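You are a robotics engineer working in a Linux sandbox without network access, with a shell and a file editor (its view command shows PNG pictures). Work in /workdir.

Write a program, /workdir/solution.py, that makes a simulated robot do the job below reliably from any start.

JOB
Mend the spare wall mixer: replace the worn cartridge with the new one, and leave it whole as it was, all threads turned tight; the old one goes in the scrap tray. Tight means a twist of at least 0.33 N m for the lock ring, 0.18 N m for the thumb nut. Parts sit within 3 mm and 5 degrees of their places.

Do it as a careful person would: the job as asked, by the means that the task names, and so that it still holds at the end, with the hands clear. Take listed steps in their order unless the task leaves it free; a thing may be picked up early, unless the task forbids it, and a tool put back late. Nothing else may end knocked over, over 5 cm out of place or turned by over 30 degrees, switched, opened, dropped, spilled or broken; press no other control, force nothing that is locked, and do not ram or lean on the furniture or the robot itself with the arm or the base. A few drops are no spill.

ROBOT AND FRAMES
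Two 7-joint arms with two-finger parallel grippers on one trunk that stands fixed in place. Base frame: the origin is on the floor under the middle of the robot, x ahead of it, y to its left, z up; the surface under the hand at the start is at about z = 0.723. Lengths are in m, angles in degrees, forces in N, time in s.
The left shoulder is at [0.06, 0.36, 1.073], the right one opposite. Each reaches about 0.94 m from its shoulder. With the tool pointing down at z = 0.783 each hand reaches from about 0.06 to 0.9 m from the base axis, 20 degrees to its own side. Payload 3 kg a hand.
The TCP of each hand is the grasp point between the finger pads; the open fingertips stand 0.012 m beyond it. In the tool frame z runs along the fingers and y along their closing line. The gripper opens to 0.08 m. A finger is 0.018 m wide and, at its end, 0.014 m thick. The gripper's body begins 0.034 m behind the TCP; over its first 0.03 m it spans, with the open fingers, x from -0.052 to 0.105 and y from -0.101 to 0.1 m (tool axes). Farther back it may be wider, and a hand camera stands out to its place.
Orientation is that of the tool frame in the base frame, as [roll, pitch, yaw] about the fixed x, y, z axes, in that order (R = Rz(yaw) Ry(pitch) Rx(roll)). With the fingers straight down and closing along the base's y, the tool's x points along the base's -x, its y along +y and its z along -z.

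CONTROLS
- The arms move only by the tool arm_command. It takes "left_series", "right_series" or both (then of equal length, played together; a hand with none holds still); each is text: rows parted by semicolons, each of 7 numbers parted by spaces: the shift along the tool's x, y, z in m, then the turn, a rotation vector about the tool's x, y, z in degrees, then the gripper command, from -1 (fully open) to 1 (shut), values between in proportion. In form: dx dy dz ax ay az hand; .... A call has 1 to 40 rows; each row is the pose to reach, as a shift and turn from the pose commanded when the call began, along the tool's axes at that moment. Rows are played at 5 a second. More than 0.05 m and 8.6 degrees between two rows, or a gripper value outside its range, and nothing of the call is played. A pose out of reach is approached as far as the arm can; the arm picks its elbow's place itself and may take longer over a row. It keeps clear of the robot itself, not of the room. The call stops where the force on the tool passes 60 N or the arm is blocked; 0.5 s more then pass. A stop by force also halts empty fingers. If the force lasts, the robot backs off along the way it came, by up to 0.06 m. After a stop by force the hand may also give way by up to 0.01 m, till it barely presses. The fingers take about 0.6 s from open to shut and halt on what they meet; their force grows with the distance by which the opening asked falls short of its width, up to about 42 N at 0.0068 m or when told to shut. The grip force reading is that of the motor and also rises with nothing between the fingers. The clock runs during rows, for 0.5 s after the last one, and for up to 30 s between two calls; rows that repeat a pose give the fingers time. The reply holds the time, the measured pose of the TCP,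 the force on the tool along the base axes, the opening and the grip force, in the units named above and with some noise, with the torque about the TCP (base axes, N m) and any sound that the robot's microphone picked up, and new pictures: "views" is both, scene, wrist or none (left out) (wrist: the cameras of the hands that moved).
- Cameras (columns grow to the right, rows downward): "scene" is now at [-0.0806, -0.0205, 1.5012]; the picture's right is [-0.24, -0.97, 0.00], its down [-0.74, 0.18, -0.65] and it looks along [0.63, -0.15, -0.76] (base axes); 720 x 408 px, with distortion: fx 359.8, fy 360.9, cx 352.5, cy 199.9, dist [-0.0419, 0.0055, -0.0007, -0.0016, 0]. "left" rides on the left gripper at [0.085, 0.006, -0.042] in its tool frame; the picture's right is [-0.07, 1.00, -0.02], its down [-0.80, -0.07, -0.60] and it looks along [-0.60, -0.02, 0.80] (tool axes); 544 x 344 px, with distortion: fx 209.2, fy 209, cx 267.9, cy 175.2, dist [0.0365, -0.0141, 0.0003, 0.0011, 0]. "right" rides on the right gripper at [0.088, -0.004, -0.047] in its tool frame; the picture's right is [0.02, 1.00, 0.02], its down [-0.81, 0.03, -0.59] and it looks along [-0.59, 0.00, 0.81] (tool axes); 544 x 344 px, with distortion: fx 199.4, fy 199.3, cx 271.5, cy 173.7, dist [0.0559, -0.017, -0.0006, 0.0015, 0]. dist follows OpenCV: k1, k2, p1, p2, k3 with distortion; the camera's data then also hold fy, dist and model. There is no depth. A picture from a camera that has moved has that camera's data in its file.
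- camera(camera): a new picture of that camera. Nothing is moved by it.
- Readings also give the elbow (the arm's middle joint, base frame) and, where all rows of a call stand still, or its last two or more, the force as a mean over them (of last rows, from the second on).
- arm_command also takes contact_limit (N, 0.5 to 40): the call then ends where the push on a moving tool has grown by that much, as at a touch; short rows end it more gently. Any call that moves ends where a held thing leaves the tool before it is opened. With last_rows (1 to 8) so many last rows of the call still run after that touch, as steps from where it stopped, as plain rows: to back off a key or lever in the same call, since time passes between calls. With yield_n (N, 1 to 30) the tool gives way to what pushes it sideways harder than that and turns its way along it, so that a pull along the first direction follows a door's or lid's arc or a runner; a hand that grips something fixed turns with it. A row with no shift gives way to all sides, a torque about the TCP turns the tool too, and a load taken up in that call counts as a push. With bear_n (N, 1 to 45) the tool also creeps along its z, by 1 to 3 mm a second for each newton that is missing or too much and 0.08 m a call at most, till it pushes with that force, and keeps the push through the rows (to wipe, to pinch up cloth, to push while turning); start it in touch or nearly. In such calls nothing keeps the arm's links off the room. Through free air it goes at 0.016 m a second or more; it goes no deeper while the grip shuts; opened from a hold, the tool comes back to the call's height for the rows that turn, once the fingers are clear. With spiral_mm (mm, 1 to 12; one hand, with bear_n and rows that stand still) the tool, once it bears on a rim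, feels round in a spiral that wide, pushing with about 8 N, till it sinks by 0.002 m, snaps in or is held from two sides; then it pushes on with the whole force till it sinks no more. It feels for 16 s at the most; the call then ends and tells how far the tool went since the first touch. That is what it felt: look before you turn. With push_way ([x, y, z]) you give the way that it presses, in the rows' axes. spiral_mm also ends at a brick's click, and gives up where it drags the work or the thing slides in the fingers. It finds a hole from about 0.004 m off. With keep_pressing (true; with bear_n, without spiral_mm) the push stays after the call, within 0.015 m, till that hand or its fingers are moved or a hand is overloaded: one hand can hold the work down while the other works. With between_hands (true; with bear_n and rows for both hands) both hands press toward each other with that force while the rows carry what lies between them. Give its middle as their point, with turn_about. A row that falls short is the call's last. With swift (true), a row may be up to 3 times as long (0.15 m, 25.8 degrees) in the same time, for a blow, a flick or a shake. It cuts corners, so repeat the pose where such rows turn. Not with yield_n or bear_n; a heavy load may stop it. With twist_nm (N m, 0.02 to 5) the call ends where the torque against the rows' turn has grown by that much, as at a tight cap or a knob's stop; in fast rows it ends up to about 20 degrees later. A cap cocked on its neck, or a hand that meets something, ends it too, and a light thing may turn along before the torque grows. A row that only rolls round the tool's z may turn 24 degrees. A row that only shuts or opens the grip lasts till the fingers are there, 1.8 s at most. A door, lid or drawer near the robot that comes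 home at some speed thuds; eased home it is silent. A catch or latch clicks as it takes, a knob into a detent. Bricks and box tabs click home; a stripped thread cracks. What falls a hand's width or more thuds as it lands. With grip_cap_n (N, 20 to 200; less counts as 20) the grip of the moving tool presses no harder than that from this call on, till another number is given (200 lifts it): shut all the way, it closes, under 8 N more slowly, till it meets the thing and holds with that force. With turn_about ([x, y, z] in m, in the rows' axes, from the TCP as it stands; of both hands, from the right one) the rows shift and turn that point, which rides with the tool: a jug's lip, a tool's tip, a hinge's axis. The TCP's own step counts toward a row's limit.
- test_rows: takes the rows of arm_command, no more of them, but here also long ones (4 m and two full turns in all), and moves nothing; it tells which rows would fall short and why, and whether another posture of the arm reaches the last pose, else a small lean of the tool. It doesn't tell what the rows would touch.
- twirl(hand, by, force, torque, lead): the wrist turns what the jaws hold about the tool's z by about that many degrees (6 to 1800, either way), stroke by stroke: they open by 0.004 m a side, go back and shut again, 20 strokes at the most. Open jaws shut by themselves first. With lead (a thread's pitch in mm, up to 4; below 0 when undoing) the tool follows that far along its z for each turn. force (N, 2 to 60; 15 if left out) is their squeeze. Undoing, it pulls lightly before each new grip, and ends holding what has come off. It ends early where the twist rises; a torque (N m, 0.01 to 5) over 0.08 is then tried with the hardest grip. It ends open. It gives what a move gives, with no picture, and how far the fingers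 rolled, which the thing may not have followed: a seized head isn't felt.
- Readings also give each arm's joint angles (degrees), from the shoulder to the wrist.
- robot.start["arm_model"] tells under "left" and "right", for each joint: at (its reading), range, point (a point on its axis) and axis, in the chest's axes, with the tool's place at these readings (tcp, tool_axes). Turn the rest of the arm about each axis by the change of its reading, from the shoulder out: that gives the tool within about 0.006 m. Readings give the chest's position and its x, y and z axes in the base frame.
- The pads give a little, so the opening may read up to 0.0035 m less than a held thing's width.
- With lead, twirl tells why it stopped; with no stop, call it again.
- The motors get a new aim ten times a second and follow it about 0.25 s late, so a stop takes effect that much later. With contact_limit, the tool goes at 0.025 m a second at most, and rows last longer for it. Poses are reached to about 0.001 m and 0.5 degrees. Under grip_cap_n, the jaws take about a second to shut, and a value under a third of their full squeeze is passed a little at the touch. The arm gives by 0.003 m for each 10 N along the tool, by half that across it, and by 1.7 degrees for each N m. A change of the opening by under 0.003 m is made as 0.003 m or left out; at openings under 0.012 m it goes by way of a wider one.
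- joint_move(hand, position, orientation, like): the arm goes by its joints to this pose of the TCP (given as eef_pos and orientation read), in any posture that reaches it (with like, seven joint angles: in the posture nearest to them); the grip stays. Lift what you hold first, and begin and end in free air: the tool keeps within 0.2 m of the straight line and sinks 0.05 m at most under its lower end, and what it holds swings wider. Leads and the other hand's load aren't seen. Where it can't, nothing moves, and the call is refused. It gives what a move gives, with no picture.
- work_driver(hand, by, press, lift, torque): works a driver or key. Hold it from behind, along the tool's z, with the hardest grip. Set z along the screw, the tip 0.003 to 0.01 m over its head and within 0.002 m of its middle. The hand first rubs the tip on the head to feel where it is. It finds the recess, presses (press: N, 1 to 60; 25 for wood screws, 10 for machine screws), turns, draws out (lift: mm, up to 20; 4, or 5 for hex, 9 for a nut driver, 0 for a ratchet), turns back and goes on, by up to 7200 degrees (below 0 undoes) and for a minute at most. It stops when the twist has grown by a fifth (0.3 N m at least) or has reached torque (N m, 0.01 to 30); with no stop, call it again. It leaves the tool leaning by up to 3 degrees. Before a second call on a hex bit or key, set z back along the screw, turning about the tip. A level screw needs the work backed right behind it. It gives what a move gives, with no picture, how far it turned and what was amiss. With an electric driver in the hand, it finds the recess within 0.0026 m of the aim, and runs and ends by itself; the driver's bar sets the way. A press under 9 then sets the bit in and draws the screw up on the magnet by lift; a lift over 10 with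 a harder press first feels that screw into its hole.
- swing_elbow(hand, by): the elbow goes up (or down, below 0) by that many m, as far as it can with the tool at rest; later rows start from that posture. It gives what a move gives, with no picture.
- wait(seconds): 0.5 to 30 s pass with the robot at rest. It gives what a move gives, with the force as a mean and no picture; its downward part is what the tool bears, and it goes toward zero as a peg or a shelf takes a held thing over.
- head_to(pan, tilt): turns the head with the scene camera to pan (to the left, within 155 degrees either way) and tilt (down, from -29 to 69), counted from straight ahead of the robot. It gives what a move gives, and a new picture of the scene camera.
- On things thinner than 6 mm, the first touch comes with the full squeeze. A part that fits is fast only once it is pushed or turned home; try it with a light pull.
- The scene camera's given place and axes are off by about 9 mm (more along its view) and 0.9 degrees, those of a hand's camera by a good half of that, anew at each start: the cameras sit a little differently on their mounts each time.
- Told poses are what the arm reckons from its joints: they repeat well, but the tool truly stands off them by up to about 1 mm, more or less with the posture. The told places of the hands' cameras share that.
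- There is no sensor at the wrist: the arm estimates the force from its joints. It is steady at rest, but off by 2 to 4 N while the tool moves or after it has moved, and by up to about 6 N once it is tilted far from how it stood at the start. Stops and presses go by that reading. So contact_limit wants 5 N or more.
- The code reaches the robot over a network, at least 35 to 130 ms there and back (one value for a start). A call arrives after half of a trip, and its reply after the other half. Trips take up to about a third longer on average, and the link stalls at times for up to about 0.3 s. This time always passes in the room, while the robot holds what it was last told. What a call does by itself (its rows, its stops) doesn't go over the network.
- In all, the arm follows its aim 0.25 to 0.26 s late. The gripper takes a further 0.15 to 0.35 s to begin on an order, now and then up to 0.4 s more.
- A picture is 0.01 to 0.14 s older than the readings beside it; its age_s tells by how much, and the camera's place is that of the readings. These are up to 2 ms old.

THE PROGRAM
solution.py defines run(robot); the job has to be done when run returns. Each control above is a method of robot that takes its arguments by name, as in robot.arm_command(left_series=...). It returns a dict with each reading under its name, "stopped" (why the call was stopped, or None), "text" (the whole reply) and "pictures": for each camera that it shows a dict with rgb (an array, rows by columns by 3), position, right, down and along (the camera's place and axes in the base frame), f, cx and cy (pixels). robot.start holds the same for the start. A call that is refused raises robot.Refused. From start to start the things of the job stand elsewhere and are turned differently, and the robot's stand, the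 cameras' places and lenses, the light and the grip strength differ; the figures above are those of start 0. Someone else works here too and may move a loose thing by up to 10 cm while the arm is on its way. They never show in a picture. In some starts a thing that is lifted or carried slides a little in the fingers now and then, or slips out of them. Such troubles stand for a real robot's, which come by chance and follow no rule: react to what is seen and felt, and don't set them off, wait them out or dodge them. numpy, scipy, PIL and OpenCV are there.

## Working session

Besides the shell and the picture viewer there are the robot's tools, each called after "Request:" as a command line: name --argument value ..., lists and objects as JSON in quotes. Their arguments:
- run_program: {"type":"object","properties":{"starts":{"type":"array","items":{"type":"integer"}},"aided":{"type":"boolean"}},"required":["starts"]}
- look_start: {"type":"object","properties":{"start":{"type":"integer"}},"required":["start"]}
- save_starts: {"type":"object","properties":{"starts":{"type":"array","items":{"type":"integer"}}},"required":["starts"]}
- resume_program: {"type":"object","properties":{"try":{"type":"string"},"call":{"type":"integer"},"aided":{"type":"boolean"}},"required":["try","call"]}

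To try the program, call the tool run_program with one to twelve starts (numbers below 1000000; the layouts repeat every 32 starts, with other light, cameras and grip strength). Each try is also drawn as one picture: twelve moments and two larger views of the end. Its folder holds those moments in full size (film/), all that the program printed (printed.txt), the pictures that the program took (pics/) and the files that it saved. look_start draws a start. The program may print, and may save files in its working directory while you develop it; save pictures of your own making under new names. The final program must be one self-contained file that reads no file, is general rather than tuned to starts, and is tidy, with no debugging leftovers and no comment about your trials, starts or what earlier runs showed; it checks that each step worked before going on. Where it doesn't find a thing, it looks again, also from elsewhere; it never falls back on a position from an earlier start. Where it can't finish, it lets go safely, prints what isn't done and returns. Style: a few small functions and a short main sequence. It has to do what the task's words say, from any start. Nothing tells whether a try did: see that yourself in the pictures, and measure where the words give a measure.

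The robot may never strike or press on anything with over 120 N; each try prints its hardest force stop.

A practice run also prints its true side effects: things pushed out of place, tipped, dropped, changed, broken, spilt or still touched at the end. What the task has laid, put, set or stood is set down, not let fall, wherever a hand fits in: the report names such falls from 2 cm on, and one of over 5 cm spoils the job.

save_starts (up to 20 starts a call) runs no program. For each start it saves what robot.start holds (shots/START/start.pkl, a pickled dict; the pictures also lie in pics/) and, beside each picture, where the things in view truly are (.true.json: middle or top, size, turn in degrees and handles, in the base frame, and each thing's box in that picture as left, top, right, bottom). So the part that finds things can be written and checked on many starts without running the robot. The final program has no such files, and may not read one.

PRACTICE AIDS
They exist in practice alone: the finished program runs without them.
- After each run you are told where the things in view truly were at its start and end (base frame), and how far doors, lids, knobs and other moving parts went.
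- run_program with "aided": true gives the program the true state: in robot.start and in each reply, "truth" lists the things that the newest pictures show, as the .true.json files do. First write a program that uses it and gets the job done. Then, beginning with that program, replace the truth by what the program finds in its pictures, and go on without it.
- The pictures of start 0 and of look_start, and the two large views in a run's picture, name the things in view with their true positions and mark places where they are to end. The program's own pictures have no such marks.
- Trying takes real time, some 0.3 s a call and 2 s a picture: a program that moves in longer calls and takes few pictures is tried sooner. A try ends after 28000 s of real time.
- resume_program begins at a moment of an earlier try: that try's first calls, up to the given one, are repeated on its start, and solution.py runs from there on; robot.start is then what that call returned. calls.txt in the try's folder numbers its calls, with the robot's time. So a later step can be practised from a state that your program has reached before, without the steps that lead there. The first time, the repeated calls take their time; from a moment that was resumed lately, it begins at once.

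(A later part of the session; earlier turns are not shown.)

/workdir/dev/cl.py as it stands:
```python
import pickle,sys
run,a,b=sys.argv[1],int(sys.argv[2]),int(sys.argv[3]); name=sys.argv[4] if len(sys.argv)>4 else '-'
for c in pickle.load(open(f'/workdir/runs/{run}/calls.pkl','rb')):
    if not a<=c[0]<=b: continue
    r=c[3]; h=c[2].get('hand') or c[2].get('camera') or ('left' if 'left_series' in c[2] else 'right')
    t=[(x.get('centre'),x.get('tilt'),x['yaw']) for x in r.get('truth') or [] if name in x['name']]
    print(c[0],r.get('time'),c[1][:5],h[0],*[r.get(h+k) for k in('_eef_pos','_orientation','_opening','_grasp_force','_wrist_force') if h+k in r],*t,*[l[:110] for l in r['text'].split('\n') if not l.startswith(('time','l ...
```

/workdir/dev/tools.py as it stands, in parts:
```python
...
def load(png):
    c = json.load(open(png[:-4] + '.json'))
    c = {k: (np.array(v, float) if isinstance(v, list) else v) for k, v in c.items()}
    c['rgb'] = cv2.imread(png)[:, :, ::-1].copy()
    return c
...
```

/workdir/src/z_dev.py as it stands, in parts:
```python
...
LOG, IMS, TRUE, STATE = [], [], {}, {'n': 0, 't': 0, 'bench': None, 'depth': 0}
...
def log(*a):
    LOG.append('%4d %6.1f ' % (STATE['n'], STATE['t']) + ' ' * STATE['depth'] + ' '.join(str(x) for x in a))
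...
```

```bash
cd /workdir && python3 dev/cl.py 022_start22 210 238 "lock ring" | cut -c1-210; python3 dev/cl.py 022_start30 212 222 "worn" | cut -c1-230; python3 - <<'EOF'
import pickle
for run,n in (('022_start22',235),('022_start30',217)):
    for c in pickle.load(open(f'/workdir/runs/{run}/calls.pkl','rb')):
        if c[0]==n: print(c[3]['stopped']); print([r.split()[:3] for r in list(c[2].values())[0].split(';')][:2], len(list(c[2].values())[0].split(';')))
EOF
```

```text
210 454.3 arm_c l [0.7427, 0.0256, 0.8208] [-179.6, 0.1, 171.1] 0.0428 46.6 [0.7, 1.9, 0.8] ([0.743, 0.025, 0.803], 0, 86.0)
211 510.6 twirl l [0.7433, 0.0253, 0.8256] [-179.2, 0.1, 171.5] 0.0653 0.0 [0.0, 0.8, 1.3] ([0.743, 0.024, 0.807], 0, 82.0) fingers rolled: -720.0 strokes: 6
212 511.4 arm_c l [0.7429, 0.0258, 0.8207] [-179.7, 0.2, 171.0] 0.0653 0.0 [-0.5, -0.4, 0.9] ([0.743, 0.024, 0.807], 0, 82.0)
213 513.2 arm_c l [0.7429, 0.0258, 0.8207] [-179.7, 0.2, 171.0] 0.0425 47.0 [-0.4, -0.3, 1.0] ([0.743, 0.025, 0.807], 0, 82.0)
214 514.7 arm_c l [0.7424, 0.0256, 0.8261] [-179.7, 0.1, 171.0] 0.0425 46.9 [-0.5, 0.1, -0.2] ([0.743, 0.025, 0.813], 0, 82.0)
215 518.5 arm_c l [0.7425, 0.0266, 0.8915] [-179.7, 0.2, 171.0] 0.0323 0.2 [-1.6, 0.5, -0.5] ([0.742, 0.027, 0.81], 12, 75.0) stopped in row 17 (left hand): the held thing left the tool; the commanded pose is n
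216 521.1 wait r [0.3604, -0.5198, 1.0804] [180.0, 0.0, -179.8] 0.0799 0.0 [-0.2, -0.5, 0.1] ([0.742, 0.027, 0.81], 12, 75.0)
217 522.8 arm_c l [0.7424, 0.0265, 0.8915] [-179.7, 0.2, 171.0] 0.0796 0.2 [-1.4, 0.7, -0.5] ([0.742, 0.027, 0.81], 12, 75.0)
218 525.5 arm_c l [0.7424, 0.0271, 0.9314] [179.9, -0.1, -115.8] 0.0796 0.0 [-1.5, 0.9, -1.8] ([0.742, 0.027, 0.81], 12, 75.0)
219 None camer l ([0.742, 0.027, 0.81], 12, 75.0)
220 530.8 arm_c l [0.742, 0.0266, 0.9326] [179.8, -0.3, 85.4] 0.0796 0.1 [-0.7, 1.6, 0.4] ([0.742, 0.027, 0.81], 12, 75.0)
221 532.0 arm_c l [0.7427, 0.0265, 0.9322] [179.8, 0.1, 63.9] 0.0796 0.1 [0.8, 1.7, -0.3] ([0.742, 0.027, 0.81], 12, 75.0)
222 None camer l ([0.742, 0.027, 0.81], 12, 75.0)
223 535.4 arm_c l [0.7417, 0.0269, 0.9323] [-179.8, 0.0, 154.1] 0.0796 0.0 [-1.2, 1.7, -0.1] ([0.742, 0.027, 0.81], 12, 75.0)
224 None camer l ([0.742, 0.027, 0.81], 12, 75.0)
225 537.7 arm_c l [0.7414, 0.0309, 0.8577] [-179.8, -0.2, 171.0] 0.0796 0.0 [0.7, 2.1, -1.5] ([0.742, 0.027, 0.81], 12, 75.0)
226 None camer l ([0.742, 0.027, 0.81], 12, 75.0)
227 539.3 arm_c l [0.7414, 0.0309, 0.8578] [-179.8, -0.2, 170.8] 0.0626 0.1 [0.7, 2.1, -1.2] ([0.742, 0.027, 0.81], 12, 75.0)
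228 541.6 arm_c l [0.7422, 0.0305, 0.8272] [-179.9, -0.2, 170.8] 0.0626 0.2 [0.4, 1.8, 0.6] ([0.742, 0.027, 0.81], 12, 75.0)
229 542.4 arm_c l [0.7417, 0.0314, 0.8273] [179.8, 0.1, 170.9] 0.0626 0.1 [0.9, 1.6, -0.8] ([0.742, 0.027, 0.81], 12, 75.0)
230 543.3 arm_c l [0.7412, 0.03, 0.8266] [179.8, 0.1, 170.9] 0.0626 0.0 [0.0, 2.1, 0.4] ([0.742, 0.027, 0.81], 12, 75.0)
231 544.1 arm_c l [0.7421, 0.0308, 0.8275] [-179.7, 0.0, 170.8] 0.0626 0.0 [2.5, 0.0, -0.5] ([0.742, 0.027, 0.81], 12, 75.0)
232 545.9 arm_c l [0.742, 0.0306, 0.8274] [-179.7, 0.1, 170.8] 0.0432 47.2 [2.6, -0.5, -0.1] ([0.742, 0.029, 0.811], 7, 75.0)
233 547.3 arm_c l [0.7418, 0.0306, 0.8328] [-179.7, 0.0, 170.8] 0.0432 47.0 [2.2, 2.1, 0.4] ([0.742, 0.029, 0.816], 7, 75.0)
234 551.6 arm_c l [0.7417, 0.0303, 0.9037] [-179.7, 0.0, 170.9] 0.0432 46.7 [0.0, 1.1, -0.3] ([0.742, 0.029, 0.887], 7, 75.0)
235 553.5 arm_c l [0.6458, 0.2258, 0.899] [173.2, -1.5, 170.7] 0.0228 0.0 [0.3, 0.6, -0.2] ([0.662, 0.18, 0.727], 0, 75.0) heard: thud stopped in row 7 (left hand): the held thing left the tool; the commanded p
236 556.1 wait r [0.3604, -0.5198, 1.0804] [180.0, 0.0, -179.8] 0.0799 0.0 [0.0, -0.5, 0.1] ([0.662, 0.18, 0.727], 0, 75.0)
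237 557.8 arm_c l [0.6458, 0.2258, 0.899] [173.2, -1.6, 170.7] 0.0796 0.1 [0.2, -0.1, -0.6] ([0.662, 0.18, 0.727], 0, 75.0)
238 560.8 arm_c l [0.6451, 0.2252, 0.7808] [-179.7, -0.2, -102.8] 0.0796 0.1 [0.5, -1.6, 2.5] ([0.662, 0.18, 0.727], 0, 75.0)
212 None camer l ([0.684, 0.02, 0.928], 34, -76.0)
213 469.4 arm_c l [0.7015, 0.0259, 0.9454] [180.0, -15.2, -167.3] 0.0082 43.1 [-0.6, 0.5, -3.2] ([0.687, 0.022, 0.927], 35, -76.0)
214 None camer l ([0.687, 0.023, 0.927], 35, -76.0)
215 471.0 arm_c l [0.5408, -0.0343, 0.9454] [180.0, -15.1, -167.3] 0.0082 42.8 [0.3, 0.0, -4.3] ([0.526, -0.038, 0.927], 35, -76.0)
216 None camer l ([0.526, -0.038, 0.927], 35, -76.0)
217 474.1 arm_c l [0.4175, 0.3457, 1.0381] [-179.9, -4.6, -176.0] 0.0 33.3 [-0.8, -2.5, -1.4] ([0.129, 0.331, 0.147], 41, -139.0) heard: thud stopped in row 13 (left hand): the held thing left the tool; the commanded pose is now t
218 476.6 wait r [0.3591, -0.5199, 1.0806] [-180.0, 0.0, -180.0] 0.08 0.1 [-2.5, 0.5, 1.1] ([-0.522, 0.425, 0.018], 90, -97.0) heard: thud, thud
219 478.0 arm_c l [0.4173, 0.3459, 1.0382] [-179.9, -4.6, -176.0] 0.0796 0.1 [-1.0, -1.8, -1.1] ([-0.522, 0.425, 0.018], 90, -97.0)
220 481.0 arm_c l [0.3933, 0.3439, 0.842] [179.8, 0.2, -92.6] 0.0796 0.0 [-0.6, -0.6, -0.9] ([-0.522, 0.425, 0.018], 90, -97.0)
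221 None camer l ([-0.522, 0.425, 0.018], 90, -97.0)
222 486.0 arm_c l [0.3928, 0.3441, 0.842] [179.7, 0.4, 108.7] 0.0796 0.0 [-2.4, -0.6, -3.3] ([-0.522, 0.425, 0.018], 90, -97.0)
stopped in row 7 (left hand): the held thing left the tool; the commanded pose is now the measured one
[['0.01987', '0.02786', '0.00062'], ['0.03975', '0.05572', '0.00125']] 7
stopped in row 13 (left hand): the held thing left the tool; the commanded pose is now the measured one
[['0.00487', '0.03225', '-0.00643'], ['0.00974', '0.06450', '-0.01286']] 18
```

View /workdir/runs/022_start30/film.png

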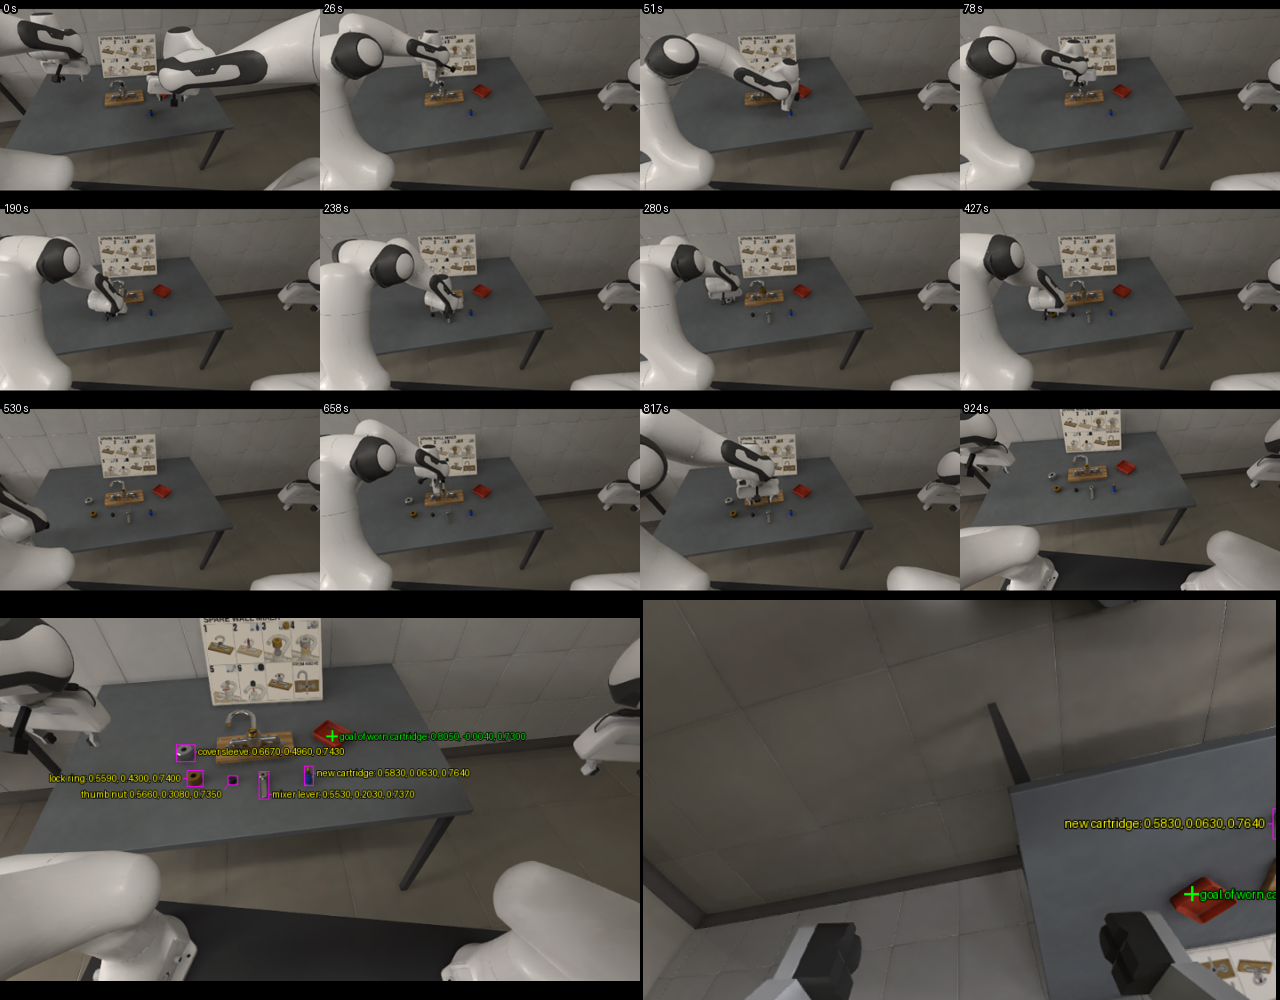

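```bash
cd /workdir; W=150 dev/lg 022_start8 | grep -E 'fit_mixer' | head -1; python3 - <<'EOF'
import pickle
last=None
for c in pickle.load(open('/workdir/runs/022_start8/calls.pkl','rb')):
    t=[(x['foot_top_z'],x['yaw'],x['tilt']) for x in c[3].get('truth') or [] if x['name']=='new cartridge']
    if c[0]>248 and t and t!=last: print(c[0],c[1],t,c[3].get('right_eef_pos')); last=t
EOF
W=150 dev/lg 022_start0 205 245 | grep -v FIT; W=150 dev/lg 022_start30 195 217
```

```text
 25 33.5 fit_mixer -> True [729.29, -136.14, 728.42, -14.57] s 1.128 mount [-1.9 4.9 -4.1 -4.7 -2.9 -1.8] 
249 arm_command [([0.828, 0.911], -105.0, 0)] [0.7295, -0.1367, 0.8884]
251 arm_command [([0.827, 0.91], -105.0, 0)] [0.731, -0.1362, 0.8873]
252 arm_command [([0.828, 0.911], -105.0, 0)] [0.7298, -0.1369, 0.8882]
253 arm_command [([0.826, 0.91], -104.0, 0)] [0.7296, -0.1368, 0.8868]
254 arm_command [([0.806, 0.889], -104.0, 0)] [0.7302, -0.1363, 0.8664]
257 arm_command [([0.804, 0.887], -104.0, 0)] [0.7304, -0.1363, 0.8649]
258 arm_command [([0.802, 0.885], -104.0, 1)] [0.7305, -0.1364, 0.8627]
259 arm_command [([0.8, 0.883], -104.0, 0)] [0.7304, -0.1364, 0.8604]
260 arm_command [([0.798, 0.881], -104.0, 0)] [0.7303, -0.1365, 0.8583]
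262 arm_command [([0.798, 0.88], -104.0, 0)] [0.7305, -0.1362, 0.8579]
271 arm_command [([0.798, 0.881], -104.0, 1)] [0.7306, -0.1357, 0.8582]
309 wait [([0.798, 0.881], -104.0, 2)] [0.7293, -0.1372, 0.8533]
326 arm_command [([0.798, 0.881], -104.0, 1)] [0.7294, -0.1363, 0.8476]
350 twirl [([0.798, 0.88], -113.0, 0)] [0.7295, -0.1367, 0.8453]
 209 497.9 choose_grip -> left [0.3 0.1 120.9 -0.8 -30. 0. ] w 8.1 
 213 505.9 . {10} z 120.9 open 27.7 F [-2.2, 2.0, -0.4] 
 217 509.6 grasp -> opening 7.9 
 218 511.9 . {40} z 147.3 open 7.9 F [-2.1, 1.1, -0.2] 
 221 515.3 spot_tray -> None true [[0.615, -0.297, 0.737], -96.0] 
 223 518.1 spot_tray -> None true [[0.615, -0.297, 0.737], -96.0] 
 225 519.3 spot_tray -> [612.3 -294.7 723.6 -5. ] true [[0.615, -0.297, 0.737], -96.0] 
 227 521.9 spot_tray -> None true [[0.615, -0.297, 0.737], -96.0] 
 229 524.7 spot_tray -> None true [[0.615, -0.297, 0.737], -96.0] 
 231 525.9 spot_tray -> [611.7 -294.4 723.6 -5.7] true [[0.615, -0.297, 0.737], -96.0] 
 233 528.4 spot_tray -> None true [[0.615, -0.297, 0.737], -96.0] 
 235 531.4 spot_tray -> None true [[0.615, -0.297, 0.737], -96.0] 
 237 532.6 spot_tray -> [612. -294.3 723.6 -5.7] true [[0.615, -0.297, 0.737], -96.0] 
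 239 535.3 spot_tray -> None true [[0.615, -0.297, 0.737], -96.0] 
 241 538.2 spot_tray -> None true [[0.615, -0.297, 0.737], -96.0] 
 243 539.4 spot_tray -> [611.8 -294.7 723.6 -5.7] true [[0.615, -0.297, 0.737], -96.0] 
 243 539.4 !! scrap the scrap tray does not stay in place
 244 542.2 . wait {'seconds': 2} z 356.5 open 79.9 F [0.4, 1.6, 0.4] 
 245 543.8 ** ['heard: thud']
 245 543.8 scrap worn cartridge
 196 448.1 FIT worn cartridge x3 0.42 at [0.3 0.6 64.6 -1.6 -0.9 0.8] moved [0.3 0.6 0.3 -1.6 -0.9 0.8] TRUE@196 [-1.9 0. 63.8] yaw 0 tilt 0 
 196 448.1 choose_grip -> left [0. 0.4 124. -1.6 -20. 0. ] w 8.4 
 200 452.4 FIT worn cartridge x1 0.39 at [-0.4 -0.1 64.6 -1.6 0. 0. ] moved [-0.4 -0.5 0. 0. 0. 0. ] TRUE@200 [-1.9 0. 63.8] yaw 0 tilt 0 
 202 457.5 . {10} z 124.3 open 28.7 F [-0.6, 1.0, -2.7] 
 206 461.1 grasp -> opening 8.2 
 207 463.0 . {40} z 152.9 open 8.2 F [-0.7, 0.1, -2.0] 
 210 465.9 FIT worn cartridge x1 0.48 at [21. -274.6 104.5 -32.9 4.3 0.1] moved [0.4 -0.1 -0.5 -0.6 4.1 0. ] TRUE@210 [18.8 -273.1 103.8] yaw -31 tilt
 210 465.9 spot_tray -> None true [[0.805, -0.004, 0.74], 56.0] 
 212 468.5 spot_tray -> None true [[0.805, -0.004, 0.74], 56.0] 
 214 469.4 spot_tray -> None true [[0.805, -0.004, 0.74], 56.0] 
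 216 471.0 spot_tray -> None true [[0.805, -0.004, 0.74], 56.0] 
 217 474.1 . {} z 311.9 open 0.0 F [-0.8, -2.5, -1.4] the held thing left the tool; 
 217 474.1 ** ['heard: thud']
 217 474.1 !! scrap the left arm the held thing left the tool; 
```

```bash
cd /workdir && cat > dev/sc.py <<'EOF'
import re,sys,glob,collections
import numpy as np
D=collections.defaultdict(list)
for f in sorted(sum((glob.glob(f'/workdir/runs/{p}/log.txt') for p in sys.argv[1:]),[])):
    for l in open(f):
        m=re.search(r'^ *(\d+).*fit_outline -> ([a-z ]+) x(\d) ([\d.-]+) at \[(.*?)\].*TRUE@(\d+) \[(.*?)\] yaw (\S+) tilt (\S+)',l)
        if not m or m[1]!=m[6]: continue
        at=np.array(m[5].split(),float); tr=np.array(m[7].split(),float); yaw=float(m[8])
        off={'lever':36,'worn cartridge':1.9,'new cartridge':1.9}.get(m[2],0)
        tr[:2]+=off*np.array([np.cos(np.radians(yaw)),np.sin(np.radians(yaw))])
        ok=np.linalg.norm(at[:3]-tr)<8
        D[(m[2],m[3],'seat' if np.hypot(*at[:2])<15 else 'off',ok)].append(float(m[4]))
for k in sorted(D):
    v=np.sort(D[k]); print(*k,len(v),v[:4],'med %.2f'%np.median(v),'max',v[-1])
EOF
python3 dev/sc.py '022*'; W=170 dev/lg 022_start8 351 490 | grep x3
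```

```text
cover sleeve 1 off True 10 [0.53 0.59 0.61 0.63] med 0.66 max 0.74
cover sleeve 1 seat True 10 [0.4  0.41 0.44 0.47] med 0.51 max 0.7
cover sleeve 3 off True 4 [0.44 0.48 0.51 0.56] med 0.49 max 0.56
cover sleeve 3 seat True 10 [0.39 0.4  0.4  0.42] med 0.43 max 0.46
lever 1 off False 1 [0.51] med 0.51 max 0.51
lever 1 off True 9 [0.39 0.44 0.47 0.48] med 0.49 max 0.59
lever 1 seat True 10 [0.29 0.3  0.31 0.36] med 0.39 max 0.52
lever 3 off True 4 [0.35 0.4  0.46 0.53] med 0.43 max 0.53
lever 3 seat True 10 [0.38 0.39 0.43 0.43] med 0.43 max 0.49
lock ring 1 off True 9 [0.69 0.7  0.72 0.73] med 0.74 max 0.83
lock ring 1 seat True 13 [0.42 0.42 0.44 0.44] med 0.53 max 0.7
lock ring 3 off True 5 [0.5  0.52 0.57 0.58] med 0.57 max 0.61
lock ring 3 seat True 12 [0.4  0.4  0.45 0.49] med 0.50 max 0.53
new cartridge 1 off True 10 [0.44 0.44 0.47 0.47] med 0.51 max 0.62
new cartridge 1 seat True 4 [0.45 0.49 0.55 0.57] med 0.52 max 0.57
new cartridge 3 off True 26 [0.3  0.31 0.34 0.34] med 0.42 max 0.5
new cartridge 3 seat True 4 [0.36 0.44 0.46 0.47] med 0.45 max 0.47
thumb nut 1 off True 10 [0.57 0.6  0.62 0.63] med 0.64 max 0.79
thumb nut 1 seat True 12 [0.5  0.54 0.55 0.56] med 0.62 max 0.75
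thumb nut 3 off True 4 [0.57 0.65 0.72 0.72] med 0.69 max 0.72
thumb nut 3 seat True 11 [0.56 0.59 0.6  0.64] med 0.67 max 0.76
worn cartridge 1 off True 14 [0.41 0.43 0.47 0.48] med 0.54 max 0.56
worn cartridge 1 seat True 6 [0.23 0.39 0.41 0.46] med 0.43 max 0.48
worn cartridge 3 off True 1 [0.44] med 0.44 max 0.44
worn cartridge 3 seat False 1 [0.09] med 0.09 max 0.09
worn cartridge 3 seat True 6 [0.31 0.41 0.41 0.42] med 0.41 max 0.44
 361 941.3 FIT lock ring x3 0.52 at [-0.6 -0.3 79.6 -0. 1.3 -0.4] moved [-0.6 -0.3 -2.7 -0. 1.3 -0.4] TRUE@361 [0.5 0. 82.4] yaw 41 tilt 0 
 371 961.7 FIT cover sleeve x3 0.44 at [-160.3 179.4 0. 14.6 0. 0. ] moved [-0.3 -0.3 0. 0. 0. 0. ] TRUE@371 [-160. 180.5 0.4] yaw -0 tilt 0 
 398 1005.5 FIT cover sleeve x3 0.39 at [1.4 1.3 77.5 -0. -1.1 1.6] moved [1.4 1.3 -1.8 -0. -1.1 1.6] TRUE@398 [1.4 0.7 79.3] yaw 1 tilt 0 
 407 1022.8 FIT lever x3 0.40 at [-161. -39.2 0. 0.1 0. 0. ] moved [-0.2 -1.7 0. -2.5 0. 0. ] TRUE@407 [-199.1 -39. 0.3] yaw -0 tilt 0 
 440 1088.2 FIT lever x3 0.49 at [0.1 -0.9 116.9 -8.4 -2.8 -2. ] moved [0.1 -0.9 -0.7 -8.4 -2.8 -2. ] TRUE@440 [-37.7 4. 113.8] yaw -8 tilt 3 
 455 1112.6 FIT thumb nut x3 0.72 at [-160.9 60.3 0. 14.6 0. 0. ] moved [-0.6 0.4 0. 0. 0. 0. ] TRUE@455 [-160. 61.1 0.8] yaw 95 tilt 0 
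 486 1265.9 FIT thumb nut x3 0.69 at [-0. 0.6 138.2 -0. 0.7 0.8] moved [-0. 0.6 -0.9 -0. 0.7 0.8] TRUE@486 [0.7 0.5 140.4] yaw 37 tilt 0 
```

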